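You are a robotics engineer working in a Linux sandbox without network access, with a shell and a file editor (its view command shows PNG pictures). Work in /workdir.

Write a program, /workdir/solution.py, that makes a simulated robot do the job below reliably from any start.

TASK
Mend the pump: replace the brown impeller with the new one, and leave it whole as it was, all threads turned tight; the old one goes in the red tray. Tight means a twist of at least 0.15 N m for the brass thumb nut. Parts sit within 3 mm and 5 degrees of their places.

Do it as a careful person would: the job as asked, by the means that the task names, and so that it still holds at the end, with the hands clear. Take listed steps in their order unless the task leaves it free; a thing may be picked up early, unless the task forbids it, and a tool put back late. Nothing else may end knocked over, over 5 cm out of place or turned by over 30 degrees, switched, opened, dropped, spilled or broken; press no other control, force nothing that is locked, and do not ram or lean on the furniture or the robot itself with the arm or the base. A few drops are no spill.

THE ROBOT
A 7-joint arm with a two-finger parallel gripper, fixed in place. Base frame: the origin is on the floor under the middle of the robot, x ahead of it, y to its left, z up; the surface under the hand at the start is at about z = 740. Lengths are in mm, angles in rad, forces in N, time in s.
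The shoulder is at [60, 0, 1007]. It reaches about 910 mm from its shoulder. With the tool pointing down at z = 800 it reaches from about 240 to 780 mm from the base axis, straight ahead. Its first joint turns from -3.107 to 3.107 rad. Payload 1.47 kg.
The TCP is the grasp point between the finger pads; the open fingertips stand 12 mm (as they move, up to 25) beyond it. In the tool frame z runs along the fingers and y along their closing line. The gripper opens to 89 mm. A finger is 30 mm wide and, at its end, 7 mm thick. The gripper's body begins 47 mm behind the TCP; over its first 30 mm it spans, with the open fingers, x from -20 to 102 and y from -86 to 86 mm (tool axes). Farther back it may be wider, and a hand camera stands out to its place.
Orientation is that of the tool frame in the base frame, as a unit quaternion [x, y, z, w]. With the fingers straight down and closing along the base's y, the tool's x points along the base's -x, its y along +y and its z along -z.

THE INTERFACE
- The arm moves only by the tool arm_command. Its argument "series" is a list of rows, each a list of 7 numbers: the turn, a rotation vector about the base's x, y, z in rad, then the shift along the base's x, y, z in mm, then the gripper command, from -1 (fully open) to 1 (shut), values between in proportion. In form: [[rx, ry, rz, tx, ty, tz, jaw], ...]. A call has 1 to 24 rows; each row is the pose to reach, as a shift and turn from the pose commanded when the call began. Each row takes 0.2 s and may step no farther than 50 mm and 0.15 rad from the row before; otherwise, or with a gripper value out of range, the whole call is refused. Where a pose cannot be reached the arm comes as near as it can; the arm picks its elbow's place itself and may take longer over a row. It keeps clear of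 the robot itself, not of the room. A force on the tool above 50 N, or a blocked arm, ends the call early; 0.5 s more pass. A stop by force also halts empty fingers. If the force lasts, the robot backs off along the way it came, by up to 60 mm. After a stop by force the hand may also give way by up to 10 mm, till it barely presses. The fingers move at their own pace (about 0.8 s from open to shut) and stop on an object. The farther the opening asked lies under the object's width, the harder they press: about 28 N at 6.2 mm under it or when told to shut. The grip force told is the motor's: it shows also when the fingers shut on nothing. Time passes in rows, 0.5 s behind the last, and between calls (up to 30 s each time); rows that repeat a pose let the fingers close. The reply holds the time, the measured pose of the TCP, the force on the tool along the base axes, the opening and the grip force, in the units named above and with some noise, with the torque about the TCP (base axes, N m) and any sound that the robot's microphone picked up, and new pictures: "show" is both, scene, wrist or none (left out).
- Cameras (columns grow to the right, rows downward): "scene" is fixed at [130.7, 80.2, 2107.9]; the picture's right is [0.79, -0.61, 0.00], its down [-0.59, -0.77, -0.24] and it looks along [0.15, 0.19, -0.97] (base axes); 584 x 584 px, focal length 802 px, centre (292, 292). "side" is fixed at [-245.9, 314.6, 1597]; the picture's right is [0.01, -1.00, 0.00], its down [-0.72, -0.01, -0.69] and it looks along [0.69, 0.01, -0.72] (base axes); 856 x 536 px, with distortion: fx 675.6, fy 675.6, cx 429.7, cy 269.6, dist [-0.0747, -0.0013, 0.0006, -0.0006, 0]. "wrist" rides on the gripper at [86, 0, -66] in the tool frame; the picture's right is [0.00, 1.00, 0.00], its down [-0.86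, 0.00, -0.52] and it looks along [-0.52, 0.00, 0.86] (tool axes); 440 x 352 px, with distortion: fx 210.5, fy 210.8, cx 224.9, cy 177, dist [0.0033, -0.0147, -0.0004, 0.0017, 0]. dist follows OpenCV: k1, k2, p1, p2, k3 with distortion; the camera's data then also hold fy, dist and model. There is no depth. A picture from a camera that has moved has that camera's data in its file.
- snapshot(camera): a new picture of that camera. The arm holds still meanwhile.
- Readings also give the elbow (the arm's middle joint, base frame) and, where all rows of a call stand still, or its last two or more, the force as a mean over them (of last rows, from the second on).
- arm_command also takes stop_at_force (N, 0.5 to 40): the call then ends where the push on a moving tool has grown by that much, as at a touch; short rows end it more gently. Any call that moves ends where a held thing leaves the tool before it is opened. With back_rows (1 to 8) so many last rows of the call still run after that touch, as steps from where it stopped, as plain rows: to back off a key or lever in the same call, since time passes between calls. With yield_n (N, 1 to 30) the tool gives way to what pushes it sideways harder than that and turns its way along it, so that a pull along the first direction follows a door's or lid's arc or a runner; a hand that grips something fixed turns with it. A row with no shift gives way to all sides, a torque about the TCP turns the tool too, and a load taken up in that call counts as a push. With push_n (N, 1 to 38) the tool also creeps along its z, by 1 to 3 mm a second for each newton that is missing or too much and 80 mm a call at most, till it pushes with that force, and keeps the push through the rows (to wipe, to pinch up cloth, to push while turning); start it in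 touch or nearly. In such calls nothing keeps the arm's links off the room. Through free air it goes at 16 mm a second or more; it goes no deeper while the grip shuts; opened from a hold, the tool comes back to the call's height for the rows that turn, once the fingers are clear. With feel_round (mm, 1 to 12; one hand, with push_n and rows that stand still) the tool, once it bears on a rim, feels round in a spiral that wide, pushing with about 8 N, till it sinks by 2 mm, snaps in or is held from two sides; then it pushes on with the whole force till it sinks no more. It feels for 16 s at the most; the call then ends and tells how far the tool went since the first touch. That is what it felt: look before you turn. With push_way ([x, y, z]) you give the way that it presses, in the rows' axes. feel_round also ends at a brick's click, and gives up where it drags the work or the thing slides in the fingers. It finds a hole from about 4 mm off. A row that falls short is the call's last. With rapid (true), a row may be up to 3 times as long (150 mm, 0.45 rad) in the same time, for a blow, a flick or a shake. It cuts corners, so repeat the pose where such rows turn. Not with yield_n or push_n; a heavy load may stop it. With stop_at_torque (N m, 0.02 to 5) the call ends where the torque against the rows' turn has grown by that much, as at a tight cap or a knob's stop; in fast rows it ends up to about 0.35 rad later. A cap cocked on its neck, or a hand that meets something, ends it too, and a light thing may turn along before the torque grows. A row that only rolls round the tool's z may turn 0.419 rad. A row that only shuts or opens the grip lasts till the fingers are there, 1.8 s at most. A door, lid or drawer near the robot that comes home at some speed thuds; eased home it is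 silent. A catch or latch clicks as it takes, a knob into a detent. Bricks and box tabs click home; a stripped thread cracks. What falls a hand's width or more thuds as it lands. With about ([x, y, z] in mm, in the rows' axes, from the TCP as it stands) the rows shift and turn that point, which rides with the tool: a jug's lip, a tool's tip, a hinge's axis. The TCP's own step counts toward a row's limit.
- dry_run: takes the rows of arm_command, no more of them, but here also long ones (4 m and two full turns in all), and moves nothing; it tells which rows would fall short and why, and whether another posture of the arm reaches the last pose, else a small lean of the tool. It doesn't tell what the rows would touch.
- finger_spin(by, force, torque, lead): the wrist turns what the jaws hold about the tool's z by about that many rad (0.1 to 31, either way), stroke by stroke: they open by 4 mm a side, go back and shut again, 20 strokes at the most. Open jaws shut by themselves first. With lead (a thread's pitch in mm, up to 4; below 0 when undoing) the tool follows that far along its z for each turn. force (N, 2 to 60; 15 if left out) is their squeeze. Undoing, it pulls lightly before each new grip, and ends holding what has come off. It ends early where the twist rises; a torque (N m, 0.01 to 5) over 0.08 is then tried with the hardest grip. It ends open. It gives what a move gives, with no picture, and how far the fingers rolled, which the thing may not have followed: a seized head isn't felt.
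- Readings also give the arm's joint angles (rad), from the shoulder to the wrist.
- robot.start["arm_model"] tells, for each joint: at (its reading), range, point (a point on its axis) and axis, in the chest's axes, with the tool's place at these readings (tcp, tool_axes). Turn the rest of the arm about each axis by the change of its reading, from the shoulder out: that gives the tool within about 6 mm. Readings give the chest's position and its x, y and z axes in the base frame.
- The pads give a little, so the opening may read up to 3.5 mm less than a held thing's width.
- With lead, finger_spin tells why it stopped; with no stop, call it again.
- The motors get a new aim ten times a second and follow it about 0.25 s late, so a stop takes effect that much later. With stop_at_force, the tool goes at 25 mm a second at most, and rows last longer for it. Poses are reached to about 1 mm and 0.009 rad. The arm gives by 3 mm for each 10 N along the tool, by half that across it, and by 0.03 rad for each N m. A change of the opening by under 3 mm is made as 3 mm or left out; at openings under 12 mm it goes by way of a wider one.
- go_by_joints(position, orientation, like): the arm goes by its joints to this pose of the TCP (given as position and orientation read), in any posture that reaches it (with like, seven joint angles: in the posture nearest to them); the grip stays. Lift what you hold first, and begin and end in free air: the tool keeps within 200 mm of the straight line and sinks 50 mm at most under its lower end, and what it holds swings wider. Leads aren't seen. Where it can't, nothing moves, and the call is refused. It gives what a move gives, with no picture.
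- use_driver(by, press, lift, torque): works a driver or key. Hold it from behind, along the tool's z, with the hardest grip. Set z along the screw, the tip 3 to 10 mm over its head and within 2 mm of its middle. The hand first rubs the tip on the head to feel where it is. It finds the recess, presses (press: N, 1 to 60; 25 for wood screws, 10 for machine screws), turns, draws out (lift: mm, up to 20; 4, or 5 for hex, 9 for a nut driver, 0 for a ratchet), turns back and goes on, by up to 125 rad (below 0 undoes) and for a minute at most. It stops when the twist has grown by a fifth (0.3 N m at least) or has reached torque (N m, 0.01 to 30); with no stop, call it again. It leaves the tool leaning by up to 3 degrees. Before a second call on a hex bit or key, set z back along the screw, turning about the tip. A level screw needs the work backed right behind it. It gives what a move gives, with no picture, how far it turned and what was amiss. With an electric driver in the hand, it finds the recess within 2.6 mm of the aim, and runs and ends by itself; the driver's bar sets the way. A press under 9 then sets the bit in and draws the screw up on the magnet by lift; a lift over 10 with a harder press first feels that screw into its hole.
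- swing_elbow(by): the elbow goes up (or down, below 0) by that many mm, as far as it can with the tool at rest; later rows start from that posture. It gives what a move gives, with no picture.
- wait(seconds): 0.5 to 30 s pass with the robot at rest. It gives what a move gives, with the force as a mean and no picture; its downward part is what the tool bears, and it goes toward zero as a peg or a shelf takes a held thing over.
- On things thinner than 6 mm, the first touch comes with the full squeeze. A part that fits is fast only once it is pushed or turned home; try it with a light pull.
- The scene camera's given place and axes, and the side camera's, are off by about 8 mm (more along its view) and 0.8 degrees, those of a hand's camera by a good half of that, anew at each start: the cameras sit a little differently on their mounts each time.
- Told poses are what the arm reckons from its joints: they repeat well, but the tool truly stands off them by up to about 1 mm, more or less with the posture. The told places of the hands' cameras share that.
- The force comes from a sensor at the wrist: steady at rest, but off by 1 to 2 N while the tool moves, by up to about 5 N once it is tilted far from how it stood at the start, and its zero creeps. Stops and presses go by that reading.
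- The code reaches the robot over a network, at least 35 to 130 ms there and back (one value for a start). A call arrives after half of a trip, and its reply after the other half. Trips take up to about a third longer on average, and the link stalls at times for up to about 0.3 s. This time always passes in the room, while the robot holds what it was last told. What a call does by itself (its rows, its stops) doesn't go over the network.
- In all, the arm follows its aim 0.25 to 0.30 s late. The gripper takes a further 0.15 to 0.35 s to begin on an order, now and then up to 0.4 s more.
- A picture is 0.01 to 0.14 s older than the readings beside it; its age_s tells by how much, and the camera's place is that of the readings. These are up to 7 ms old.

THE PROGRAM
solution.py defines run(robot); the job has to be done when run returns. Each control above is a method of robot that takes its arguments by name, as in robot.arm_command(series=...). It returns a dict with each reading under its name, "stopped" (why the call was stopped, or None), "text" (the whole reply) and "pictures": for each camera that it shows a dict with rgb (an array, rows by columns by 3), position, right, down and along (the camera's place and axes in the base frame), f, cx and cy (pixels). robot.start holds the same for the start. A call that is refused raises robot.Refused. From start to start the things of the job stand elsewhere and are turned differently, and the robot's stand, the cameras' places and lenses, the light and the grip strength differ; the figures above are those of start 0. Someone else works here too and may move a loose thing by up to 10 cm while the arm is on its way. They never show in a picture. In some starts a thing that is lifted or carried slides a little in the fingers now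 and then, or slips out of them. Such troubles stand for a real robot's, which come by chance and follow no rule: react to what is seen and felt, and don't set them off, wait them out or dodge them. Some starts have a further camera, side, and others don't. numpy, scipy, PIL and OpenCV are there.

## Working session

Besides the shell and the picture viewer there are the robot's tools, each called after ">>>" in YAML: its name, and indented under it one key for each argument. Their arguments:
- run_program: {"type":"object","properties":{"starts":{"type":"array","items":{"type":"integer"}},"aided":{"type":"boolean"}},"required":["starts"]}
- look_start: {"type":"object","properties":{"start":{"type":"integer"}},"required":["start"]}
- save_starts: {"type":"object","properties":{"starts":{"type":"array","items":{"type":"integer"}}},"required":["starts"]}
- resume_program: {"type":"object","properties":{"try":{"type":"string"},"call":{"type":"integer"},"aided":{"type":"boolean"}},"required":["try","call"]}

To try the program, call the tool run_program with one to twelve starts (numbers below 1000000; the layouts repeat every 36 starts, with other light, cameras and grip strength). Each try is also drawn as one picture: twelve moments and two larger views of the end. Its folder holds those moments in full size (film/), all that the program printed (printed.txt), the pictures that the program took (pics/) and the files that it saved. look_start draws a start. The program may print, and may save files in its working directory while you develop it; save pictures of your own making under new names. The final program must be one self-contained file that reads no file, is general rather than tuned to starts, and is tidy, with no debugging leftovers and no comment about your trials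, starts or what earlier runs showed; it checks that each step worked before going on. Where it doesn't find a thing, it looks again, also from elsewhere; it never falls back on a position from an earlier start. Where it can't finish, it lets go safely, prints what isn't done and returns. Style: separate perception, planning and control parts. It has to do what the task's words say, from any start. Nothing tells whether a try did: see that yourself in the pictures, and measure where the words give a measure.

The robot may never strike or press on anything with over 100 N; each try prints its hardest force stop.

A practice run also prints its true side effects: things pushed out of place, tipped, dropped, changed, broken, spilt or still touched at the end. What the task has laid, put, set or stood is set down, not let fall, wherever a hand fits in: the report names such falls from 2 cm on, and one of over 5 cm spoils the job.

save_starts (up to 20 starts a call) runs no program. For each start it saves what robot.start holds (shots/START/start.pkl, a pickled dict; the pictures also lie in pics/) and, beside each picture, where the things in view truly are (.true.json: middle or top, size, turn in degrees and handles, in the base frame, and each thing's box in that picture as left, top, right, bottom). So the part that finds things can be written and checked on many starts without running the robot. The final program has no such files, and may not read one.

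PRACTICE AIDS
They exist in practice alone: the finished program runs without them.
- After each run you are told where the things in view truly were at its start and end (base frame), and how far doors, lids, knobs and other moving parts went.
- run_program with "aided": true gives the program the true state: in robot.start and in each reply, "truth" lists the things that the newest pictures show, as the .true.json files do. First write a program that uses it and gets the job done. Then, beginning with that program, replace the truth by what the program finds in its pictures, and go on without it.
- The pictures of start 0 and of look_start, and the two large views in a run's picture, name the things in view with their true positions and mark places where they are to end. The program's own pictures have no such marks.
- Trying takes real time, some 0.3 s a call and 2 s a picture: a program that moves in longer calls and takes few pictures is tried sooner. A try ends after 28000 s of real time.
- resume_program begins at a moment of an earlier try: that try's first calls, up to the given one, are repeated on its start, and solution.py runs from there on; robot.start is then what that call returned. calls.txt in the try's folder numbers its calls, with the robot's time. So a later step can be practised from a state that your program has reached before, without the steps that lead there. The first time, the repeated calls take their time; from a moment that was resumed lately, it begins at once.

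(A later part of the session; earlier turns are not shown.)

```bash
cd /workdir; cat src/c_control.py
```

```text
# ======================================================================================
# Control: the arm
# ======================================================================================

class Mishap(Exception):
    """A step did not go as planned; it may be tried again."""


class Arm:
    """Moves the tool. `aim` is the commanded pose and `tool` the measured one.

    `load` is the width of what the fingers hold, and `sounds` collects what was heard.
    """

    def __init__(self, robot):
        self.robot, self.load, self.sounds = robot, None, ""
        self._read(robot.start)
        self.aim, self.opening = self.tool, self.gap

    def _read(self, reply):
        self.tool = pose(*reply["position"])
        self.tool[:3, :3] = Rotation.from_quat(reply["orientation"]).as_matrix()
        self.gap, self.stopped, self.text = reply["finger_gap"], reply["stopped"], reply["text"]
        self.short = "out of reach" in self.text
        self.sounds += " ".join(re.findall(r"heard: (.*)", self.text))

    def _call(self, control, **arguments):
        try:
            self._read(control(**arguments))
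        except self.robot.Refused as refusal:
            raise Mishap(f"the robot refused a move ({refusal})") from None

    def _check_load(self):
        if self.load is not None and self.gap < self.load - 4:
            self.load = None
            raise Mishap("the part slipped out of the fingers")

    def _send(self, path, **options):
        jaw = float(np.clip(1 - self.opening / 44.5, -1, 1))
        series = [[*Rotation.from_matrix(frame[:3, :3] @ self.aim[:3, :3].T).as_rotvec().tolist(),
                   *(frame[:3, 3] - self.aim[:3, 3]).tolist(), jaw] for frame in path]
        self._call(self.robot.arm_command, series=series, **options)
        if self.stopped and "row's line" in self.stopped:
            way = path[-1][:3, 3] - self.aim[:3, 3]
            share = (self.tool[:3, 3] - self.aim[:3, 3]) @ way / max(way @ way, 1e-9)
            self.aim = pose(*(share * way)) @ self.aim
        else:
            self.aim = self.tool if self.stopped or self.short or "push_n" in options else path[-1]
        self._check_load()

    def follow(self, path, **options):
        """Goes through the poses, one a row, as far as it reaches. False if it met something."""
        for k in range(0, len(path), 24):
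            self._send(path[k:k + 24], **options)
            if self.stopped or self.short:
                break
        return not self.stopped

    def move(self, target, step=30.0, by_way_of=None, **options):
        """Goes to a pose through free air."""
        corner = self.aim if by_way_of is None else by_way_of
        for slack in (3, 3, 4, 8):
            if not self.follow(route(self.aim, corner, target, step), **options):
                raise Mishap("the hand met something on its way")
            turn = Rotation.from_matrix(target[:3, :3] @ self.tool[:3, :3].T).magnitude()
            if np.linalg.norm(target[:3, 3] - self.tool[:3, 3]) < slack and turn < 0.012 * slack:
                return
            corner = self.aim = self.tool
        raise Mishap("the arm fell short of a pose")

    def rise(self, height, step=10.0, **options):
        """Goes straight up, or down if negative. Tells whether it went all the way."""
        return self.follow(glide(self.aim, raised(self.aim, height), step), **options)

    def touch(self, depth, force=3.0, step=1.0):
        """Creeps down by at most `depth`. Tells whether it met something."""
        return not self.rise(-depth, step, stop_at_force=force)

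    def push(self, force, rows=12, **options):
        self._send([self.aim] * rows, push_n=force, **options)

    def open(self, gap):
        self.load = None
        if abs(gap - self.opening) > 1:
            self.opening = gap
            self._send([self.aim])

    def grip(self, width, anyhow=False):
        """Closes on a part of this width, or `anyhow` on a narrower place of it."""
        least = 12 if anyhow else width
        self.open(least - 12)
        if not least - 3.5 < self.gap < width + (3 if anyhow else 1.5):
            raise Mishap(f"the fingers closed to {self.gap:.1f} mm, not on the part")
        self.load = least

    def screw(self, turns, pitch, **options):
        """Turns the gripped nut, clockwise if positive. Returns the turns made.

        The fingers end open, unless the nut has come off its thread.
        """
        self._call(self.robot.finger_spin, by=float(np.clip(2 * np.pi * turns, -31, 31)),
                   lead=float(np.sign(turns) * pitch), force=30, **options)
        self.aim = self.tool
        if "come off" not in self.text:
            self.load, self.opening = None, self.gap
        return float(re.search(r"fingers rolled: (\S+)", self.text).group(1)) / (2 * np.pi)

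    def straighten(self, target):
        """Goes to a pose by the joints, with the elbow upright; failing that, in a line."""
        try:
            self._call(self.robot.go_by_joints, position=target[:3, 3].tolist(),
                       orientation=Rotation.from_matrix(target[:3, :3]).as_quat().tolist(),
                       like=[float(bearing(target)), 0.2, 0, 1.7, 0, 1.2, float(-twist(target))])
        except Mishap:
            self.move(target)
        self.aim = self.tool if self.stopped else target
        self._check_load()

    def picture(self, camera):
        return self.robot.snapshot(camera=camera)["pictures"][camera]


# ======================================================================================
# Control: what is where
# ======================================================================================

class Thing:
    """Something on the worktop. `frame` is its pose, None until it is found.

    `rests` are its shapes in all the ways that it can lie, and `shape` is the present one.
    It is `astray` while it may lie in any of them. `blanks` are the places where it seemed
    to be from afar, but not from close up.
    """

    def __init__(self, name, rests):
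        self.name, self.rests, self.shape = name, rests, rests[0]
        self.frame, self.state, self.astray, self.blanks = None, "loose", False, []

    @property
    def tipped(self):
        return self.shape is not self.rests[0]

    def place(self, seen):
        self.frame, self.shape = seen.frame, seen.shape if self.astray else self.shape


class Part(Thing):
    """A part of the pump: "fitted" at its `seat`, "held" in the hand or "loose".

    Upright, it is gripped across its `neck`, with the TCP `grip_height` above its foot;
    tipped, across its widest part. On its way onto the pump it can first touch `entry`
    above its seat. A fitted part that is not yet home stands `proud` above its seat.
    """

    def __init__(self, name, rests, seat, neck, grip_height, entry, state="fitted"):
        super().__init__(name, rests)
        self.seat, self.neck, self.grip_height = np.array(seat, float), neck, grip_height
        self.entry, self.state, self.in_hand, self.proud = entry, state, None, 0.0

    @property
    def width(self):
        return 2 * self.shape.solids[0, 3] if self.tipped else self.neck

    @property
    def open_gap(self):
        return self.width + 13

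    @property
    def waist(self):
        """Where along its axis the pads bear."""
        upright = self.grip_height - fingertip(self.neck) + 8
        return self.shape.solids[0, 5:].mean() if self.tipped else upright

    def holds(self):
        """Heights of the TCP and openings for picking the part up, the best first."""
        highest = self.shape.height + fingertip(self.width) - 9
        return [(self.grip_height, self.open_gap), (self.grip_height, self.width + 8),
                (max(self.grip_height, highest), self.width + 8)]


class Bench:
    """Keeps track of the things with the hand camera."""

    def __init__(self, arm):
        self.arm, self.mount, self.ground, self.views = arm, pose(), None, []
        self.bumps = np.zeros((0, 3))
        top = RIM_Z + COVER_THICK
        self.pump, self.tray = Thing("pump", [PUMP]), Thing("red tray", [RED_TRAY])
        self.strainer = Part("strainer", STRAINER_RESTS, (0, 0, top), 52, 32, 19)
        self.nuts = [Part("thumb nut", NUT_RESTS, (x, 0, top), 23, 29, STUD_TOP - top)
                     for x in (STUD_X, -STUD_X)]
        self.cover = Part("cover", [COVER], (0, 0, RIM_Z), 34, 33, STUD_TOP - RIM_Z)
        self.old = Part("brown impeller", OLD_RESTS, (0, 0, 104.5), 16, 39.5, 19)
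        self.new = Part("new impeller", NEW_RESTS, (0, 0, 104.5), 16, 39.5, 19, "loose")
        self.parts = [self.strainer, *self.nuts, self.cover, self.old, self.new]

    # ---- What is known

    def shape_of(self, thing):
        shape = thing.shape
        for part in self.parts if thing is self.pump else ():
            if part.state == "fitted":
                shape = shape.carrying(part.shape, part.seat + (0, 0, part.proud))
        return shape

    def seat_of(self, part):
        return self.pump.frame @ pose(*part.seat)

    def standing(self, but=None):
        return [thing for thing in (self.pump, self.tray, *self.parts)
                if thing.state == "loose" and thing.frame is not None and thing is not but]

    def held(self):
        return next((part for part in self.parts if part.state == "held"), None)

    def others(self, but=None):
        return [self.shape_of(thing).body(thing.frame) for thing in self.standing(but)]

    def obstacles(self, but=None):
        return np.vstack([self.bumps] + [outline(*other) for other in self.others(but)])

    def on_worktop(self, frame):
        return pose(*frame[:2, 3], self.pump.frame[2, 3] - 3, yaw_of(frame))

    def on_table(self, points):
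        return self.ground.inland[self.ground.cells(points)] > 0

    def haunts(self, thing, around, radius):
        """In which shapes and where to search for a thing."""
        def on_base(points):
            return (np.abs(apply(np.linalg.inv(self.pump.frame), points)[:, :2]) < BASE).all(1)

        def beside_base(points):
            return self.on_table(points) & ~on_base(points)

        if not thing.astray:
            return [(self.shape_of(thing), around, radius, None)]
        return [(shape, *zone) for shape in thing.rests for zone in (
            (self.on_worktop(around), radius, beside_base),
            (raised(self.pump.frame, BASE_TOP), 110, on_base),
            (raised(self.pump.frame, RIM_Z + COVER_THICK), STUD_X + 15, None))]

    def lose(self, part):
        """Notes that a part has come to rest somehow, somewhere under the hand."""
        part.state, part.astray, part.shape = "loose", True, part.rests[0]
        part.frame = self.on_worktop(self.arm.tool @ part.in_hand)
        if apart(part.frame, self.pump.frame) < 120:
            part.frame = raised(part.frame, self.shape_of(self.pump).height)

    def shun(self, tool, gap):
        """Notes the places of the fingertips as ones where something may be in the way."""
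        self.bumps = np.vstack([self.bumps, tips(tool, gap)])

    def possible(self, thing, sightings):
        """The sightings that are not in the worktop, at a blank or where another part stands."""
        places = thing.blanks + [other.frame for other in self.standing(thing)
                                 if other in self.parts and thing in self.parts]
        places += [self.seat_of(twin) for twin in self.parts
                   if twin.state == "fitted" and twin.rests is thing.rests]
        return [seen for seen in best_first(sightings)
                if seen.score > SEEN and seen.frame[2, 3] > self.pump.frame[2, 3] - 15
                and all(apart(seen.frame, place) > 15 for place in places)]

    # ---- Getting about

    def square_roll(self):
        """The roll at which the fingers close along the pump's ears."""
        pump = self.pump.frame
        return bearing(pump) + wrap(yaw_of(pump) + np.pi / 2 - bearing(pump), np.pi)

    def travel_height(self):
        part = self.held()
        hang = 25 if part is None else outline(part.in_hand, part.shape.solids)[:, 2].max()
        return max(outline(*other)[:, 2].max() for other in self.others()) + hang + 22

    def travel(self, target):
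        """Goes over everything to a pose, and feels its way on the last leg down."""
        arm, height = self.arm, self.travel_height()
        arm.move(lifted(target, height), 30 if self.held() else 45, lifted(arm.aim, height))
        if target[2, 3] < height - 1:
            arm.move(target, 6, stop_at_force=12)

    def settle(self):
        """Rises clear of everything and brings the elbow upright."""
        arm, height = self.arm, self.travel_height()
        top = lifted(arm.aim, height + 40)
        arm.follow(route(arm.aim, backed(arm.aim, min(20, top[2, 3] - arm.aim[2, 3])), top, 20))
        if arm.tool[2, 3] < height - 5:
            arm.move(top, 20)
        arm.straighten(drawn_in(tool_pose(top[:3, 3], self.square_roll()), 20))

    # ---- Looking

    def look(self):
        arm, part = self.arm, self.held()
        hand = [(arm.tool, finger_solids(arm.gap))]
        hand += [] if part is None else [(arm.tool @ part.in_hand, part.shape.solids)]
        return View(arm.picture("wrist"), self.mount, hand)

    def overhead(self, frame, roll, back=60.0):
        """Looks at a pose from the travel height, with the camera nearly straight above it."""
        tool = tool_pose((*frame[:2, 3], self.travel_height()), roll) @ pose(x=-back)
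        self.travel(drawn_in(tool, 12))
        return self.look()

    def spot(self, thing, view):
        """The best sighting of a thing in one view, at or near its last place."""
        shape, others = self.shape_of(thing), self.others(thing)
        found = [fit([view], shape, thing.frame, sliding(shape), others)]
        if found[0].score < SURE:
            found += search(view, shape, thing.frame, 140, self.on_table, others,
                            rise=0 if thing is self.pump else 4)
        return next(iter(self.possible(thing, found)), None)

    def pick_out(self, thing, views, around, radius):
        """The best sighting of a thing in several views, within `radius` of a pose."""
        others = self.others(thing)
        found = [seen for haunt in self.haunts(thing, around, radius)
                 for seen in locate(views, *haunt, others, thing.astray)]
        return next(iter(self.possible(thing, found)), None)

    def refresh(self, view, but=None):
        """Follows the things that ought to show in this view and have been moved."""
        for thing in self.standing(but):
            if judge([view], self.shape_of(thing), thing.frame, self.others(thing)).shown > 0.3:
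                seen = self.spot(thing, view)
                if seen and seen.score > SURE and apart(seen.frame, thing.frame) > 3:
                    thing.place(seen)

    def looks(self, tools):
        """Views from these poses of the tool."""
        views = []
< truncated lines 335-527 >
...ps(arm.tool, arm.gap, 1)[0, 2] < (4 if part.astray else 6.5):
                raise Mishap(f"the fingers met something on their way to the {part.name}")
            arm.rise(1)
        arm.grip(part.width, part.astray)
        bench.bumps = bench.bumps[:0]
        part.in_hand = np.linalg.inv(arm.tool) @ frame @ part.shape.rest
        part.in_hand[1, 3] = 0

    def grasp_fitted(self, part):
        arm, bench = self.arm, self.bench
        arm.open(part.open_gap)
        bench.sight(bench.pump)
        hover = part.proud + part.shape.height + fingertip(part.open_gap) + 18
        bench.travel(drawn_in(tool_over(bench.seat_of(part), hover, bench.square_roll())))
        bench.measure_pump()
        frame = raised(bench.seat_of(part), part.proud)
        self.grasp(part, frame, tool_over(frame, part.grip_height, bench.square_roll()))

    def lift(self, part, tool):
        """Grips a loose part with the tool at this pose, and lifts it off the ground."""
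        arm = self.arm
        self.grasp(part, part.frame, tool)
        part.state = "held"
        if not arm.follow(glide(arm.aim, backed(arm.aim, 15), 5), stop_at_force=10):
            arm.open(part.open_gap)
            raise Mishap(f"the {part.name} does not come up")

    def rake(self, part, obstacles):
        """Presses the shut fingers on a part that leaves them no room, and slides it out."""
        arm, bench = self.arm, self.bench
        start, end = choose_stroke(part, obstacles)
        arm.open(0)
        bench.travel(backed(start, 15))
        if not arm.follow(glide(arm.aim, backed(start, -7), 1), stop_at_force=3):
            arm.follow(glide(arm.aim, raised(end, arm.aim[2, 3] - end[2, 3]), 2), push_n=5)
        bench.bumps = bench.bumps[:0]
        bench.settle()

    def stands_free(self, part):
        obstacles = self.bench.obstacles(part)
        hold = choose_hold(part.frame, part.holds(), self.bench.square_roll(), obstacles)
        return not part.tipped and tilt_of(part.frame) < 0.07 and clearance(*hold, obstacles) > 2

    def stand_up(self, part):
        """Turns a part that is astray, a swing at a time, until it stands upright and free."""
        arm, bench, part.astray = self.arm, self.bench, True
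        for _ in range(7):
            bench.examine(part)
            if self.stands_free(part):
                part.frame, part.astray = pose(*part.frame[:3, 3], yaw_of(part.frame)), False
                return
            obstacles = bench.obstacles(part)
            tool, gap = choose_righting_hold(part, obstacles, len(bench.bumps) > 0)
            if clearance(tool, gap, obstacles) < 0.8:
                self.rake(part, obstacles)
            else:
                arm.open(gap)
                bench.shun(tool, gap)
                bench.travel(backed(tool, part.shape.height + 15))
                self.lift(part, tool)
                self.park(part)
        raise Mishap(f"the {part.name} does not stand up")

    def take_aim(self, part, view):
        """Measures a part, seen in this view, from close above. Returns the pose to grip it."""
        bench, roll = self.bench, self.bench.square_roll()
        if part.shape.period:
            roll += wrap(yaw_of(part.frame) - yaw_of(bench.pump.frame), part.shape.period)
        tool, gap = choose_hold(part.frame, part.holds(), roll, bench.obstacles(part))
        hold = np.linalg.inv(pose(*part.frame[:3, 3])) @ tool
        self.arm.open(gap)
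        bench.travel(raised(tool, part.shape.height + fingertip(gap) + 20 - hold[2, 3]))
        close, others = bench.look(), bench.others(part)
        seen = fit([view, close], part.shape, part.frame, sliding(part.shape, rise=8), others,
                   (8, 5, 3, 2, 1.5))
        if judge([close], part.shape, seen.frame, others).score < SEEN:
            raise Mishap(f"the {part.name} is not where it was")
        part.frame = seen.frame
        return pose(*part.frame[:3, 3]) @ hold

    def pick_up(self, part):
        """Finds a loose part, stands it up if need be and lifts it."""
        view = None if part.astray else self.bench.sight(part)
        if part.astray or not self.stands_free(part):
            self.stand_up(part)
            view = self.bench.sight(part)
        try:
            self.lift(part, self.take_aim(part, view))
        except Mishap:
            part.astray = True
            raise

    # ---- Letting go

    def set_down(self, part, tool):
        """Lowers the held part until it stands, near this pose of the tool, and lets go."""
        arm = self.arm
        self.bench.travel(raised(tool, 20))
        if not arm.touch(32, 2.5, 1.5):
            raise Mishap(f"nothing bears the {part.name} there")
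        frame = arm.tool @ part.in_hand
        if part.astray:
            arm.rise(1)
        arm.open(part.open_gap)
        part.state, part.frame = "loose", pose(*frame[:3, 3], yaw_of(frame))
        if part.astray:
            self.bench.lose(part)
        arm.rise(part.shape.height + 12)
        if part.astray:
            self.bench.settle()

    def parking(self, part):
        """The tool's pose for putting a part down, or None. The cover's place is kept free."""
        bench = self.bench
        pump, roll, obstacles = bench.pump.frame, bench.square_roll(), bench.obstacles()
        if part.astray:
            return choose_righting_place(bench.ground, part, self.arm.aim, obstacles)
        spot = None
        if bench.cover.state == "fitted":
            kept = choose_parking(bench.ground, bench.cover, pump, roll, obstacles)
            if kept is not None:
                spot = choose_parking(bench.ground, part, pump, roll,
                                      np.vstack([obstacles, outline(kept, COVER.solids)]))
        if spot is None:
            spot = choose_parking(bench.ground, part, pump, roll, obstacles)
        if spot is None:
            return None
        return holding(part.in_hand, spot, roll + yaw_of(spot) - yaw_of(pump))

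    def park(self, part):
        bench, tool = self.bench, None
        for _ in range(4):
            last, tool = tool, self.parking(part)
            if tool is None:
                bench.survey([])
                raise Mishap(f"there is no room to put the {part.name} down")
            if last is not None and apart(tool, last) < 25:
                break
            bench.refresh(bench.overhead(tool, yaw_of(tool), 0))
        try:
            self.set_down(part, tool)
        except Mishap:
            if self.arm.load is not None:
                bench.ground.forbid(tool, 25)
            raise

    def in_tray(self, part):
        bench = self.bench
        bench.sight(bench.tray)
        bench.sight(part)
        offset = apply(np.linalg.inv(bench.tray.frame), part.frame[:3, 3])
        return (np.abs(offset[:2]) < (42, 27)).all() and not part.astray

    def scrap(self, part):
        bench = self.bench
        if part.state == "loose" and not part.astray and self.in_tray(part):
            return
        self.free(part)
        bench.sight(bench.tray)
        tray = bench.tray.frame
        shortfall = max(0.0, 25 - spare_reach(tool_over(tray, 60, 0)))
        toward = apply(np.linalg.inv(tray), SHOULDER)[:2]
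        offset = np.clip(toward / np.linalg.norm(toward) * shortfall, (-22, -9), (22, 9))
        tool, _ = choose_hold(tray @ pose(*offset, 4), [(part.in_hand[2, 3], part.open_gap)],
                              bench.square_roll(), bench.obstacles(bench.tray))
        self.set_down(part, tool)
        if not self.in_tray(part):
            raise Mishap(f"the {part.name} is not in the red tray")

    # ---- Taking apart

    def take_off(self, part):
        self.free(part)
        self.park(part)

    def free(self, part):
        """Gets a part into the hand, off the pump or from where it lies."""
        arm, bench = self.arm, self.bench
        if part.state == "held" and part.astray:
            self.park(part)
        if part.state == "loose":
            self.pick_up(part)
        if part.state == "fitted":
            if part in bench.nuts:
                self.unscrew(part)
            else:
                self.grasp_fitted(part)
            if not arm.rise(part.entry - part.proud + 5, 1.5, stop_at_force=40):
                raise Mishap(f"the {part.name} does not come off")
            part.state = "held"
            if part in bench.nuts:
                bench.settle()

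    def unscrew(self, nut):
        self.draw_near()
        self.grasp_fitted(nut)
        for _ in range(5):
            nut.proud -= PITCH * self.arm.screw(-5, PITCH)
            nut.proud = min(nut.proud, THREAD)
            if self.arm.load is not None:
                return
            self.arm.grip(nut.width)
        raise Mishap("a thumb nut does not come off")

    def drag(self, shift):
        """Slides the pump over the worktop by the spigot of its cover."""
        arm, bench = self.arm, self.bench
        self.grasp_fitted(bench.cover)
        start = arm.tool[:3, 3]
        arm.follow(glide(arm.aim, pose(*shift) @ arm.aim, 1.5), stop_at_force=20)
        went = (arm.tool[:3, 3] - start) * (1, 1, 0)
        self.dragged, bench.pump.frame = self.dragged + went, pose(*went) @ bench.pump.frame
        arm.open(bench.cover.open_gap)
        arm.rise(25)

    def draw_near(self):
        """Brings the pump nearer if one of its nuts is out of reach."""
        bench = self.bench
        tools = [tool_over(bench.seat_of(nut), nut.grip_height + 20, 0) for nut in bench.nuts]
        shift = max((drawn_in(tool, 18)[:3, 3] - tool[:3, 3] for tool in tools), key=np.linalg.norm)
        if np.linalg.norm(shift) > 8:
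            self.drag(shift)

    def push_back(self):
        if np.linalg.norm(self.dragged) > 3:
            self.drag(-self.dragged)

    # ---- Putting together

    def seating_pose(self, part, height):
        """The tool's pose that holds the part this high over its seat."""
        return holding(part.in_hand, raised(self.bench.seat_of(part), height),
                       self.bench.square_roll(), part.shape.period)

    def above_seat(self, part):
        return (self.arm.tool @ part.in_hand)[2, 3] - self.bench.seat_of(part)[2, 3]

    def insert(self, part):
        """Picks a part up afresh, finds its way onto the pump and lowers it till it bears."""
        arm, bench = self.arm, self.bench
        if part.state == "held":
            self.park(part)
            part.astray = True
        if part in bench.nuts:
            self.draw_near()
        self.pick_up(part)
        bench.sight(bench.pump)
        bench.travel(self.seating_pose(part, part.entry + 10))
        bench.measure_held(part, bench.measure_pump())
        for offset in [(0, 0), *arc(0, 0, 0, 0.9, 5)[::-1, :2]]:
            arm.move(pose(*offset) @ self.seating_pose(part, part.entry + 2.5))
            arm.touch(part.entry + 5)
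            if self.above_seat(part) < part.entry - 2.5:
                return
        arm.push(8, 5, feel_round=4)
        if self.above_seat(part) > part.entry - 2.5:
            raise Mishap(f"the {part.name} did not find its way")

    def leave(self, part, proud):
        self.arm.open(part.open_gap)
        part.state, part.proud = "fitted", proud
        self.arm.rise(part.shape.height + 8, 5)

    def put_on(self, part):
        self.insert(part)
        if self.above_seat(part) > 1:
            self.arm.push(6, yield_n=2)
        if self.above_seat(part) > 2.5:
            raise Mishap(f"the {part.name} does not go down")
        self.leave(part, 0.0)

    def press_on(self, part):
        """Sets a push fit on its place, then presses it home with the shut fingers."""
        arm, bench = self.arm, self.bench
        if part.state != "fitted":
            arm.sounds = ""
            self.insert(part)
            arm.push(8, yield_n=2)
            if self.above_seat(part) > part.entry - 5:
                raise Mishap(f"the {part.name} does not go down")
            self.leave(part, max(0.0, self.above_seat(part)))
        else:
            bench.sight(bench.pump)
        top = tool_over(bench.seat_of(part), part.shape.height + fingertip(0), bench.square_roll())
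        arm.open(0)
        arm.move(raised(top, part.proud + 6), 6, stop_at_force=8)
        if not arm.touch(part.proud + 10):
            raise Mishap(f"the {part.name} was not felt")
        for force in (12, 25, 38):
            if "snap" not in arm.sounds:
                arm.push(force)
        if "snap" not in arm.sounds:
            arm.rise(-22, 1)
        part.proud = arm.tool[2, 3] - top[2, 3]
        bench.settle()
        if part.proud > 2.5:
            self.free(part)
            raise Mishap(f"the {part.name} does not go home")
        part.proud = 0.0

    def screw_on(self, nut):
        """Sets a nut on its stud and turns it down until it is tight."""
        arm, bench = self.arm, self.bench
        if nut.state != "fitted":
            self.insert(nut)
            if self.above_seat(nut) < THREAD / 2:
                raise Mishap("a thumb nut slides down its stud")
            self.leave(nut, THREAD)
        self.grasp_fitted(nut)
        left, tight = nut.proud, False
        for _ in range(6):
            if not tight and left > -2.5:
                left -= PITCH * arm.screw((left + 3) / PITCH, PITCH, torque=TIGHT)
                nut.proud, tight = max(left, 0.0), "torque asked" in arm.text
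        arm.open(nut.open_gap)
        bench.settle()
        if not tight or left > 2:
            nut.proud = nut.proud if tight else THREAD / 2
            self.free(nut)
            raise Mishap("a thumb nut does not run down its thread")
        nut.proud = 0.0

    # ---- Mishaps

    def recover(self):
        """Makes the hand safe after a mishap, so that the step can begin anew."""
        arm, bench = self.arm, self.bench
        part = bench.held()
        if part is not None and arm.load is None:
            bench.lose(part)
        if bench.held() is None and arm.gap > 5:
            arm.open(min(89, max(arm.opening, arm.gap + 8)))
        if bench.pump.frame is not None:
            bench.settle()

    def attempt(self, name, step, *arguments):
        for tries in range(TRIES):
            try:
                if tries:
                    self.recover()
                step(*arguments)
                return True
            except Mishap as mishap:
                print(f"While trying to {name}: {mishap}.")
        return False

    def finish(self):
        """Puts down what is still in the hand and draws the hand clear."""
        self.recover()
        if self.bench.held() is not None:
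            self.park(self.bench.held())
            self.bench.settle()


def run(robot):
    repair = Repair(robot)
    steps = repair.steps()
    for k, step in enumerate(steps):
        if not repair.attempt(*step):
            print("Not done:", "; ".join(name for name, *_ in steps[k:]))
            break
    repair.attempt("draw the hand clear", repair.finish)
```

```bash
cd /workdir; sed -n 328,535p src/c_control.py
```

```text
                seen = self.spot(thing, view)
                if seen and seen.score > SURE and apart(seen.frame, thing.frame) > 3:
                    thing.place(seen)

    def looks(self, tools):
        """Views from these poses of the tool."""
        views = []
        for tool in tools:
            self.travel(tool)
            views.append(self.look())
        return views

    def survey(self, wanted):
        """Looks over the whole worktop for these things and for bare ground."""
        level = self.on_worktop(self.pump.frame)
        views = self.looks(survey_poses(level, self.travel_height() + 60))
        self.ground = self.ground or Ground(level)
        self.ground.add(views, self.others())
        views, self.views = self.views + views, []
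        for thing in wanted:
            seen = self.pick_out(thing, views, level, SPAN)
            if seen is None:
                thing.blanks = []
                raise Mishap(f"the {thing.name} is not to be seen")
            thing.place(seen)

    def sight(self, thing):
        """Finds a thing anew from above. Returns the view that shows it."""
        misses = 0
        for _ in range(7):
            view = self.overhead(thing.frame, self.square_roll() + (0, 0.7, -0.7)[misses % 3])
            self.refresh(view, thing)
            seen = self.spot(thing, view)
            if seen:
                moved = apart(seen.frame, thing.frame)
                thing.place(seen)
                if moved < 8:
                    return view
            else:
                misses += 1
                if misses == 3:
                    thing.astray = thing in self.parts
                    self.hunt(thing)
        raise Mishap(f"the {thing.name} is not to be seen")

    def hunt(self, thing):
        """Looks for a thing from three sides of its last place, then all over the worktop."""
        views = self.looks(hunting_poses(thing.frame, self.travel_height()))
        seen = self.pick_out(thing, views, thing.frame, 200)
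        if seen and seen.score > SURE:
            thing.place(seen)
        else:
            self.views = views
            self.survey([thing])

    def examine(self, part):
        """Finds a part that is astray, and tells from close up how it lies."""
        self.arm.open(70)
        self.hunt(part)
        views = [self.overhead(part.frame, self.square_roll())]
        self.refresh(views[0], part)
        others = self.others(part)
        views += self.looks(close_poses(part.frame, part.shape.height, others))
        found = tell_rest(views, part.rests, part.frame, others) if views[1:] else []
        seen = max(self.possible(part, found), key=lambda seen: seen.evidence, default=None)
        if seen is None or seen.evidence <= 0:
            part.blanks.append(part.frame)
            raise Mishap(f"the {part.name} is not where it was")
        part.blanks = []
        part.place(seen)

    def measure_pump(self):
        """Fits the pump closely from where the hand is, above all its rim. Returns the view."""
        view, pump = self.look(), self.pump
        seen = fit([view], self.shape_of(pump), pump.frame, (20, 20, 0.3, 0.003, 0.003, 0.2),
                   self.others(pump), pivot=raised(pump.frame, RIM_Z))
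        if seen.score < SEEN or apart(seen.frame, pump.frame) > 8:
            raise Mishap("the pump is not where it was")
        middle = apply(seen.frame, (0, 0, RIM_Z))
        pump.frame = pose(*middle[:2], pump.frame[2, 3], yaw_of(seen.frame))
        return view

    def measure_held(self, part, view):
        """Fits how the part sits in the fingers, where it may have slid."""
        tool, view.hand = self.arm.tool, view.hand[:1]
        frame, pads = tool @ part.in_hand, tool @ pose(z=15)
        turn = 1.0 if part.shape.period else 0.0
        seen = fit([view], part.shape, frame, (0.5, 0.3, 0.2, 0, 0, turn / 50), (), (2, 1.5), pads)
        slid = best_first(fit([view], part.shape, start, (2, 0.3, 2, 0, 0, turn / 12), (),
                              (8, 6, 4, 3, 2, 1.5), pads)
                          for start in (frame, raised(frame, -3), raised(frame, -6)))[0]
        seen = slid if slid.edges > seen.edges + 0.1 else seen
        if tilt_of(frame) > 0.05 or seen.edges < SEEN:
            raise Mishap(f"the {part.name} sits askew in the fingers")
        part.in_hand = np.linalg.inv(tool) @ seen.frame

    def find_pump(self):
        """Finds the pump roughly: in the fixed cameras, else by sweeping the hand camera."""
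        arm, shape = self.arm, self.shape_of(self.pump)
        scene = View(arm.picture("scene"))
        eye, along = scene.camera[:3, 3], scene.camera[:3, 2]
        middle = pose(*(eye + along * (WORKTOP - eye[2]) / along[2]))
        views = [scene] + [View(arm.picture(name)) for name in arm.robot.start["pictures"]
                           if name == "side"]
        for tool in [None] + survey_poses(middle, WORKTOP + 330):
            if tool is not None:
                arm.straighten(tool)
                views = [self.look(), View(arm.picture("scene"))]
            for view in views:
                found = search(view, shape, middle, 700, rise=15)
                if found and found[0].score > SEEN:
                    frame = found[0].frame
                    self.pump.frame = pose(*frame[:2, 3], WORKTOP, yaw_of(frame))
                    return
        raise Mishap("the pump is not to be seen")

    def calibrate(self):
        """Measures the pump and the hand camera's mount from several sides and by a touch."""
        arm, pump, shape = self.arm, self.pump, self.shape_of(self.pump)
        ahead, self.mount, views, frames = bearing(pump.frame), pose(), [], []
        arm.open(89)
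        arm.straighten(drawn_in(tool_over(pump.frame, 290, ahead + 1.2) @ pose(x=-40), 20))
        for turn, back, height in ((1.2, 40, 270), (1.9, 0, 215), (0.7, 55, 210), (-0.6, 0, 230),
                                   (-1.9, 45, 215), (-1.0, 10, 205), (0, 20, 210)):
            self.travel(drawn_in(tool_over(pump.frame, height, ahead + turn) @ pose(x=-back), 12))
            view = self.look()
            found = search(view, shape, pump.frame, 30 if views else 160, rise=10, keep=3)
            if found and found[0].score > SURE:
                views.append(view)
                frames.append(found[0].frame)
                pump.frame = found[0].frame
        if len(views) < 4:
            raise Mishap("the pump is not where it was")
        height = np.median([frame[2, 3] for frame in frames])
        pump.frame = calibrate(views, shape, frames, height)[1].frame
        arm.open(0)
        top = drawn_in(tool_over(pump.frame, shape.height + fingertip(0) + 16, ahead), 6)
        self.travel(top)
        if not arm.touch(32, 2.5, 1.5):
            raise Mishap("the top of the pump was not felt")
        height = arm.tool[2, 3] - fingertip(0) - shape.height
        arm.move(top)
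        mount, seen = calibrate(views, shape, frames, height)
        if seen.edges < SURE:
            raise Mishap("the views of the pump disagree")
        self.mount, pump.frame, self.views = mount, seen.frame, views


# ======================================================================================
# Control: the job
# ======================================================================================

PITCH = 1.0
THREAD = 6.0
TIGHT = 0.25
TRIES = 16


class Repair:
    """The steps of the job. Each one can be called again after a mishap."""

    def __init__(self, robot):
        self.arm = Arm(robot)
        self.bench = Bench(self.arm)
        self.dragged = np.zeros(3)

    def steps(self):
        bench = self.bench
        return [("find the pump", self.find_pump),
                ("find the new impeller and the red tray", bench.survey, [bench.new, bench.tray]),
                ("take off the strainer", self.take_off, bench.strainer),
                ("take off the first nut", self.take_off, bench.nuts[0]),
                ("take off the second nut", self.take_off, bench.nuts[1]),
                ("take off the cover", self.take_off, bench.cover),
                ("put the brown impeller in the red tray", self.scrap, bench.old),
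                ("press on the new impeller", self.press_on, bench.new),
                ("put on the cover", self.put_on, bench.cover),
                ("screw on the second nut", self.screw_on, bench.nuts[1]),
                ("screw on the first nut", self.screw_on, bench.nuts[0]),
                ("put the pump back in its place", self.push_back),
                ("press on the strainer", self.press_on, bench.strainer),
                ("see that the brown impeller is in the red tray", self.scrap, bench.old)]

    def find_pump(self):
        self.bench.find_pump()
        self.bench.calibrate()

    # ---- Taking hold

    def grasp(self, part, frame, tool):
        """Comes down from just above a part whose pose is known and closes on it.

        Where that fails, the places of the fingertips are shunned until it succeeds.
        """
        arm, bench, top = self.arm, self.bench, frame[2, 3] + part.shape.height
        arm.move(backed(tool, top + fingertip(arm.gap) + 4 - tool[2, 3]), 6, stop_at_force=8)
        touched = not arm.follow(glide(arm.aim, tool, 3), stop_at_force=5)
        bench.shun(arm.tool, arm.gap)
        if touched:
            if top - tips(arm.tool, arm.gap, 1)[0, 2] < (4 if part.astray else 6.5):
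                raise Mishap(f"the fingers met something on their way to the {part.name}")
            arm.rise(1)
        arm.grip(part.width, part.astray)
        bench.bumps = bench.bumps[:0]
        part.in_hand = np.linalg.inv(arm.tool) @ frame @ part.shape.rest
        part.in_hand[1, 3] = 0

    def grasp_fitted(self, part):
```

```bash
cd /workdir; cat src/b_planning.py
```

```text
# ======================================================================================
# Planning
# ======================================================================================

WORKTOP = 743.0
WRIST, EYE = np.array([0.0, 0.0, -247.0]), np.array([86.0, 0.0, -66.0])
ROLL_LIMIT = 2.6
LEANS, LEAN_LIMITS = (0, -0.26, 0.26, -0.52, 0.52), (-0.52, 1.02)


def bearing(frame):
    """The compass direction from the shoulder to a pose."""
    return np.arctan2(frame[1, 3] - SHOULDER[1], frame[0, 3] - SHOULDER[0])


def twist(tool):
    """The tool's roll, counted from the direction in which the arm reaches."""
    return wrap(yaw_of(tool) - bearing(tool))


def tool_pose(point, roll, lean=0.0):
    """The tool pointing down, or leaning so that its camera rises."""
    return pose(*point, roll) @ pitch(-lean) @ np.diag([1.0, -1.0, -1.0, 1.0])


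def tool_over(frame, height, roll):
    return tool_pose(frame[:3, 3] + (0, 0, height), roll)


def spare_reach(tool):
    """How much farther out the arm could hold the tool in this attitude."""
    x, y, z = apply(np.linalg.inv(tool), SHOULDER) - WRIST
    return 76 + np.sqrt(max(649 ** 2 - z ** 2, 0)) - np.hypot(x, y)


def drawn_in(tool, spare=8.0):
    """The pose itself, or the nearest one on the way to the shoulder that is in reach."""
    inward = -np.array([np.cos(bearing(tool)), np.sin(bearing(tool))])
    for _ in range(6):
        tool = pose(*(inward * np.clip(spare - spare_reach(tool), 0, 80))) @ tool
    return tool


def backed(tool, rise):
    """The pose that much higher, back along the fingers unless they lean very far."""
    return tool @ pose(z=rise / tool[2, 2]) if tool[2, 2] < -0.8 else raised(tool, rise)


def lifted(tool, height):
    """The pose in reach above this one that is at least at the given height."""
    return drawn_in(backed(tool, max(0.0, height - tool[2, 3])))


def leaned(tool, spare=16.0):
    """The pose with its fingers leaning outward by as much as it takes to reach it."""
    out, axis = tool.copy(), np.array([np.sin(bearing(tool)), -np.cos(bearing(tool)), 0])
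    for angle in np.arange(0, 0.6, 0.02):
        out[:3, :3] = Rotation.from_rotvec(angle * axis).as_matrix() @ tool[:3, :3]
        if spare_reach(out) >= spare:
            break
    return out


def holding(in_hand, frame, roll, period=0.0):
    """The tool's pose that holds a part at `frame`, turned to suit this roll.

    With a period, the part is only turned by whole periods.
    """
    back = np.linalg.inv(in_hand)
    turn = wrap(roll - yaw_of(frame @ back))
    return frame @ pose(yaw=turn - wrap(turn, period) if period else turn) @ back


def glide(start, end, step):
    """Poses from start to end, one a row. The roll keeps away from the wrist's stop."""
    swing = twist(end) - twist(start) + wrap(bearing(end) - bearing(start))
    rest = Rotation.from_matrix((pose(yaw=-swing) @ end)[:3, :3] @ start[:3, :3].T).as_rotvec()
    shift = end[:3, 3] - start[:3, 3]
    rows = np.ceil(max(np.linalg.norm(shift) / step, (abs(swing) + np.linalg.norm(rest)) / 0.14, 1))
    path = []
    for t in np.arange(1, rows + 1) / rows:
        frame = pose(*(start[:3, 3] + t * shift), t * swing)
        frame[:3, :3] = frame[:3, :3] @ Rotation.from_rotvec(t * rest).as_matrix() @ start[:3, :3]
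        path.append(frame)
    return path


def route(start, corner, end, step):
    """Poses from start to end, pausing at the corner and keeping within reach."""
    lead_in = glide(start, corner, step) + [corner] if np.abs(corner - start).max() > 0.5 else []
    path = [drawn_in(tool, 0) for tool in lead_in + glide(corner, end, step)[:-1]] + [end]
    return [tool for a, b in zip([start] + path, path) for tool in glide(a, b, step + 1)]


def tips(tool, gap, end=-1):
    """The lower end of each fingertip, or with `end` at 1 the upper end."""
    corner = np.clip(100 * end * tool[2, 0], -15, 15)
    return apply(tool, [(corner, side * (gap / 2 + 4), fingertip(gap)) for side in (-1, 1)])


def clearance(tool, gap, obstacles):
    """How near the hand comes to the obstacle points on its way down; below 0 it hits them."""
    x, y, z = apply(np.linalg.inv(tool), obstacles).T
    hand = [(-15, 15, gap / 2 + 8, fingertip(gap)), (-18, 18, gap / 2 + 19, fingertip(gap) - 18),
            (-18, 18, gap / 2 + 48, -18), (-24, 24, 58, -44), (-32, 32, 58, -75),
            (0, 104, 22, -46), (-60, 0, 22, -68), (-45, 45, 45, -125)]
    return min(np.max([back - x, x - front, np.abs(y) - half, z - tip], 0).min()
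               for back, front, half, tip in hand)


def choose_hold(frame, holds, roll, obstacles):
    """A pose of the tool over `frame` and its opening, from a list of (height, opening).

    The first hold that leaves the hand room wins, at the roll nearest to the given one.
    """
    if spare_reach(tool_over(frame, holds[0][0] + 50, 0)) < 8:
        options = [(leaned(tool_over(frame, height + 3, bearing(frame))), gap)
                   for height, gap in holds]
    else:
        options = [(tool_over(frame, height, roll + 0.2 * k), gap)
                   for height, gap in holds for k in sorted(range(-15, 16), key=abs)]
    return max((option for option in options if abs(twist(option[0])) < ROLL_LIMIT),
               key=lambda option: min(clearance(*option, obstacles), 12))


def upright_lean(in_hand):
    """The lean of the tool that comes nearest to standing its part up, and the tilt then left."""
    lean = 0.25 + wrap(np.arctan2(in_hand[0, 2], -in_hand[2, 2]) - 0.25)
    return np.clip(lean, *LEAN_LIMITS), abs(lean - np.clip(lean, *LEAN_LIMITS))


def fallen_holds(part, wary):
    """All the ways to grip a part as it lies: the tool's pose, its opening and their cost.

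    The cheapest is a full hold across the part's axis from which one swing stands it up, or,
    if the hand is `wary` of something unseen nearby, a straight one.
    """
    body, solids = part.shape.body(part.frame)
    waist = apply(body, (0, 0, part.waist))
    heights = outline(body, solids)[:, 2] - waist[2]
    rolls = np.arctan2(body[1, 2], body[0, 2]) + np.arange(32) * np.pi / 16
    for lean, roll, rise in itertools.product(LEANS, rolls, (0, 3, 6, 10)):
        depth = min(8, (-heights.min() - 15 * abs(np.sin(lean)) - 1.5) / np.cos(lean)) - rise
        tool = tool_pose(waist, roll, lean) @ pose(z=depth - fingertip(part.width))
        if heights.max() + depth > 4.5 and abs(twist(tool)) < ROLL_LIMIT:
            in_hand = np.linalg.inv(tool) @ body
            cost = 3 * abs(lean) if wary else upright_lean(in_hand)[1] + abs(lean) / 4
            cost += 3 * abs(in_hand[1, 2]) + rise / 8 + max(0, -1 - depth) / 3
            for shift in (0,) if lean else (0, -5, 5, -10, 10):
                yield tool @ pose(shift), part.open_gap, cost + abs(shift) / 25
                yield tool @ pose(shift), part.open_gap - 5, cost + abs(shift) / 25 + 0.3


def choose_righting_hold(part, obstacles, wary):
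    """The tool's pose and its opening that best weigh room against cost for a fallen part."""
    def worth(tool, gap, cost):
        room = min(clearance(tool, gap, obstacles), spare_reach(backed(tool, 50)) - 9)
        return 9 * min(room - 1, 0) + np.interp(room, (1, 4, 20), (-1.5, 0, 0.15)) - cost

    return max(fallen_holds(part, wary), key=lambda hold: worth(*hold))[:2]


def choose_stroke(part, obstacles):
    """The poses from and to which the shut fingers, on top of a part, slide it into the open."""
    points = outline(*part.shape.body(part.frame))
    top = points[points[:, 2] > points[:, 2].max() - 1].mean(0)
    walls = cKDTree(obstacles[obstacles[:, 2] > part.frame[2, 3] + 4, :2])

    def openness(shift):
        room = walls.query(part.frame[:2, 3] + np.outer(np.linspace(0, 1, 9), shift[:2]))[0]
        return min(room.min() - room[0], -1.5), room.sum()

    shift, strokes = max(arc(0, 0, 0, 35, 48)[:, :3], key=openness), []
    for lean, roll in itertools.product(LEANS, bearing(part.frame) + 0.1 * np.arange(-25, 26)):
        start = tool_pose(top, roll, lean)
        start = pose(*(top - tips(start, 0).mean(0))) @ start
        ends = start, pose(*shift) @ start
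        room = min(spare_reach(backed(start, 50)), *(clearance(end, 0, obstacles) for end in ends))
        strokes.append((min(room, 3) - 6 * abs(lean), ends))
    return max(strokes, key=lambda stroke: stroke[0])[1]


def leaning_margin(ground, spot, roll, lean, obstacles):
    """How much room the hand has to lean over a spot: ample at 1, too little under 0.25."""
    tool = tool_pose(spot + (0, 0, 30), roll, lean)
    wrist = apply(tool, WRIST)
    overhang = np.linspace(0, max(lean / LEAN_LIMITS[0], 0) - max(lean / LEAN_LIMITS[1], 0), 6)
    beneath = apply(pose(*spot, roll), np.outer(overhang, (120, 0, 0)))
    margin = min(spare_reach(tool) / 60, (np.linalg.norm((wrist - SHOULDER)[:2]) - 280) / 60,
                 (1.75 - abs(bearing(pose(*wrist)))) / 0.3, ground.room_at(beneath).min() / 30)
    if margin < 0.25:
        return margin
    return min(margin, np.linalg.norm(obstacles - wrist, axis=1).min() / 150,
               clearance(tool, 70, obstacles) / 40)


def choose_righting_place(ground, part, near, obstacles):
    """The tool's pose that sets a part down as upright as it can, or None.

    The nearest spot wins where the hand has room for this swing and for the next one.
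    """
    lean, left = upright_lean(part.in_hand)
    leans = (lean, LEAN_LIMITS[0] if left > 0.3 else 0.0)
    best, best_margin = None, 0.25
    for spot, inland in ground.spots(35, near, 5):
        free = min(1.0, inland / 120, np.linalg.norm(obstacles - spot, axis=1).min() / 90)
        for roll in bearing(pose(*spot)) + np.array([0.7, -0.7, 1.1, -1.1, 1.5, -1.5, 0.3, -0.3]):
            if free > best_margin:
                margin = min(leaning_margin(ground, spot, roll, way, obstacles) for way in leans)
                if margin > best_margin:
                    best, best_margin = tool_pose(spot, roll, lean), min(margin, free)
    if best is None:
        return None
    points = [tips(best, part.width), outline(best @ part.in_hand, part.shape.solids)]
    return raised(best, best[2, 3] - np.vstack(points)[:, 2].min())


def choose_parking(ground, part, pump, roll, obstacles):
    """A pose for a part on bare ground close to the pump, or None.

    The nearest spot with ample room for the part and the hand wins, else the roomiest.
    """
    edge, near = outline(pose(), part.shape.solids), cKDTree(obstacles[:, :2])
    best, best_margin = None, 0.25
    for spot, inland in ground.spots(part.shape.solids[0, 3] + 6, pump, 3):
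        for turn in (0, 0.8, -0.8, 1.4, -1.4) if part.shape.period == np.pi else (0,):
            frame = pose(*spot, yaw_of(pump) + turn)
            tool, rim = tool_over(frame, part.grip_height, roll + turn), apply(frame, edge)
            margin = min(1.0, spare_reach(tool) / 55, inland / 100, ground.room_at(rim).min() / 22)
            if margin > best_margin and abs(twist(tool)) < ROLL_LIMIT:
                margin = min(margin, near.query(rim[:, :2])[0].min() / 40,
                             clearance(tool, part.open_gap, obstacles) / 30)
                if margin > best_margin:
                    best, best_margin = frame, margin
    return best


def close_poses(frame, height, others):
    """Two places from which the hand camera sees a thing close up, from different sides."""
    obstacles, top = np.vstack([outline(*other) for other in others]), raised(frame, height)
    chosen = []
    for rise, turn in itertools.product((35, 70, 120, 180), (0.7, -0.7, 1.3, -1.3, 0, 1.9, -1.9)):
        tool = drawn_in(tool_over(top, rise, bearing(frame) + turn), 10)
        if (clearance(tool, 70, obstacles) > 10
                and all(abs(twist(tool) - twist(other)) > 1.1 for other in chosen)
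                and not any(hidden([top[:3, 3]], apply(tool, EYE), *other) for other in others)):
            chosen.append(tool)
    return chosen[:2]


def hunting_poses(frame, height):
    """Places from which the hand camera looks down on a spot from three sides."""
    return [drawn_in(tool_pose((*frame[:2, 3], height), bearing(frame) + turn) @ pose(x=-back), 12)
            for turn, back in ((1.2, 15), (0, 110), (-1.2, 15))]


def survey_poses(around, height):
    """Places from which the hand camera looks over the worktop on both sides of a pose."""
    ahead = bearing(around)
    frame = pose(*around[:2, 3], height, ahead)
    return [drawn_in(tool_pose(apply(frame, (out, side, 0)), ahead + turn), 15)
            for out, side, turn in ((-80, 260, -0.9), (-70, 140, -1.3), (-30, 20, -0.3),
                                    (-80, -130, 0.9), (-50, -230, 1.5), (-100, -310, 0.6),
                                    (-160, -410, 0.3))]
```

```bash
cd /workdir; cat dev/t.sh; dev/t.sh 034_start11 700 716 | cut -c1-260; ls runs/034_start11 | head; cat dev/pic.py
```

```text
#!/bin/bash
# t.sh run from_call to_call : compact trace by call numbers
awk -v a="$2" -v b="$3" '/^[0-9]+ /{n=$1} n>=a && n<=b' runs/$1/trace.txt | grep -v "fit refit\| locate\| PIC " | sed 's/STOP stopped in row \([0-9]*\): the force on the tool changed.*asked; th/STOP\1 /; s/stop_at_force/saf/; s/ tl=0\.[0-5]//; s/ Tz=[^ ]*//; s/ t=[0-9.]*//; s/  */ /g; s/^\([0-9]*\) [a-z_]*\.\([a-z_]*\.[a-z_]*\)/\1 \2/; s/, /,/g; s/'"'"'//g; s/out of reach,approached as far as the arm can/SHORT/; s/|* *stops so far: [0-9]*//; s/m\[[^]]*\]//; s/\(\.[0-9]\)[0-9]*\([] ]\)/\1\2/g' | cut -c1-${W:-170}
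 spot pump t0 [215.7 570.1 745.2 ] yaw=-44.5 tilt=0.0 e=0.8 c=0.9 sh=0.4 S=0.8 d=1.2
701 travel.move n=10 p=[160.5,654.6,936.4] r=121.4 F=[0.1,0.1,0.5] g=70.3/0.0 q=1.25,0.29,-0.6 
702 travel.move n=10 p=[161.0,654.4,880.1] r=121.2 F=[0.4,-0.1,0.1] g=70.3/0.1 q=1.24,0.28,-0.5 {saf: 12} 
704 travel.move n=14 p=[161.3,654.9,940.4] r=40.9 F=[-0.4,-0.2,0.9] g=70.3/0.1 q=1.41,0.02,0.7 
 rest t0 [160.0 655.7 747.3] yaw=-44.6 tilt=2.2 e=0.8 c=0.7 sh=0.8 S=0.7 E=15
 rest t52 [162.9 651.6 746.4] yaw=119.3 tilt=3.3 e=0.7 c=0.7 sh=0.9 S=0.6 E=9
706 stand_up.open n=1 p=[160.9,654.9,940.0] r=41.1 F=[-0.1,-0.1,0.4] g=36.4/0.1 q=1.41,0.02,0.7 
707 travel.move n=17 p=[115.7,670.6,935.7] r=161.7 tl=15.2 F=[0.4,0.1,0.2] g=36.4/0.1 q=1.50,0.20,-1.1 
708 travel.move n=22 p=[146.5,660.8,812.5] r=161.4 tl=15.2 F=[-0.1,-0.2,0.7] g=36.4/0.1 q=1.41,0.20,-1.1 {saf: 12} 
709 grasp.move n=4 p=[152.2,658.7,790.9] r=161.4 tl=15.1 F=[0.3,0.1,1.1] g=36.4/0.0 q=1.40,0.19,-1.1 {saf: 8} 
710 lift.grasp n=3 p=[153.5,658.4,783.3] r=161.4 tl=15.0 F=[-1.0,0.7,2.0] g=36.4/0.0 q=1.40,0.19,-1.1 {saf: 5} 
711 grip.open n=1 p=[154.4,657.5,781.3] r=161.4 tl=15.1 F=[0.1,-0.1,0.6] g=0.0/21.0 q=1.40,0.19,-1.1 STOP stopped in row 1: the force on the tool passed its limit at 50 N
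PRINT While trying to U1: the fingers closed to 0.0 mm,not on the part.
712 recover.settle n=13 p=[103.2,659.5,977.1] r=161.4 tl=15.1 F=[0.1,-0.3,0.6] g=0.0/20.4 q=1.52,0.22,-1.18,the hardest at 50 N
713 settle.straighten n=0 p=[103.4,660.0,976.6] r=45.2 F=[0.0,0.1,0.7] g=0.0/20.6 q=1.48,0.04,0.73,the hardest at 50 N
714 examine.open n=1 p=[103.5,659.9,976.3] r=45.2 F=[-0.4,0.1,0.3] g=70.0/0.0 q=1.48,0.04,0.7  ,the hardest at 50 N
715 travel.move n=14 p=[173.0,648.4,935.6] r=150.2 F=[-0.1,0.2,0.0] g=70.0/0.0 q=1.19,0.35,-1.11,the hardest at 50 N
 TRUE brass thumb nut [177. 667. 753.] -56.0 0
calls.txt
ck0.pkl
ck1.pkl
ck10.pkl
ck11.pkl
ck2.pkl
ck3.pkl
ck4.pkl
ck5.pkl
ck6.pkl
# pic.py run:call ... : logged wrist pictures side by side
import sys; sys.path.insert(0,'dev')
from r1 import *
ims=[]
for a in sys.argv[1:]:
    r,c=a.split(':'); L,F=load(r); n,w,o=min((l for l in L if 'wrist' in l[2]['pictures']),key=lambda l:abs(l[0]-int(c))); ims.append(np.asarray(o['pictures']['wrist']['rgb'])[...,::-1])
while len(ims)%3: ims.append(ims[0]*0)
cv2.imwrite('dev/v/a.png',np.vstack([np.hstack(ims[i:i+3]) for i in range(0,len(ims),3)]))
```

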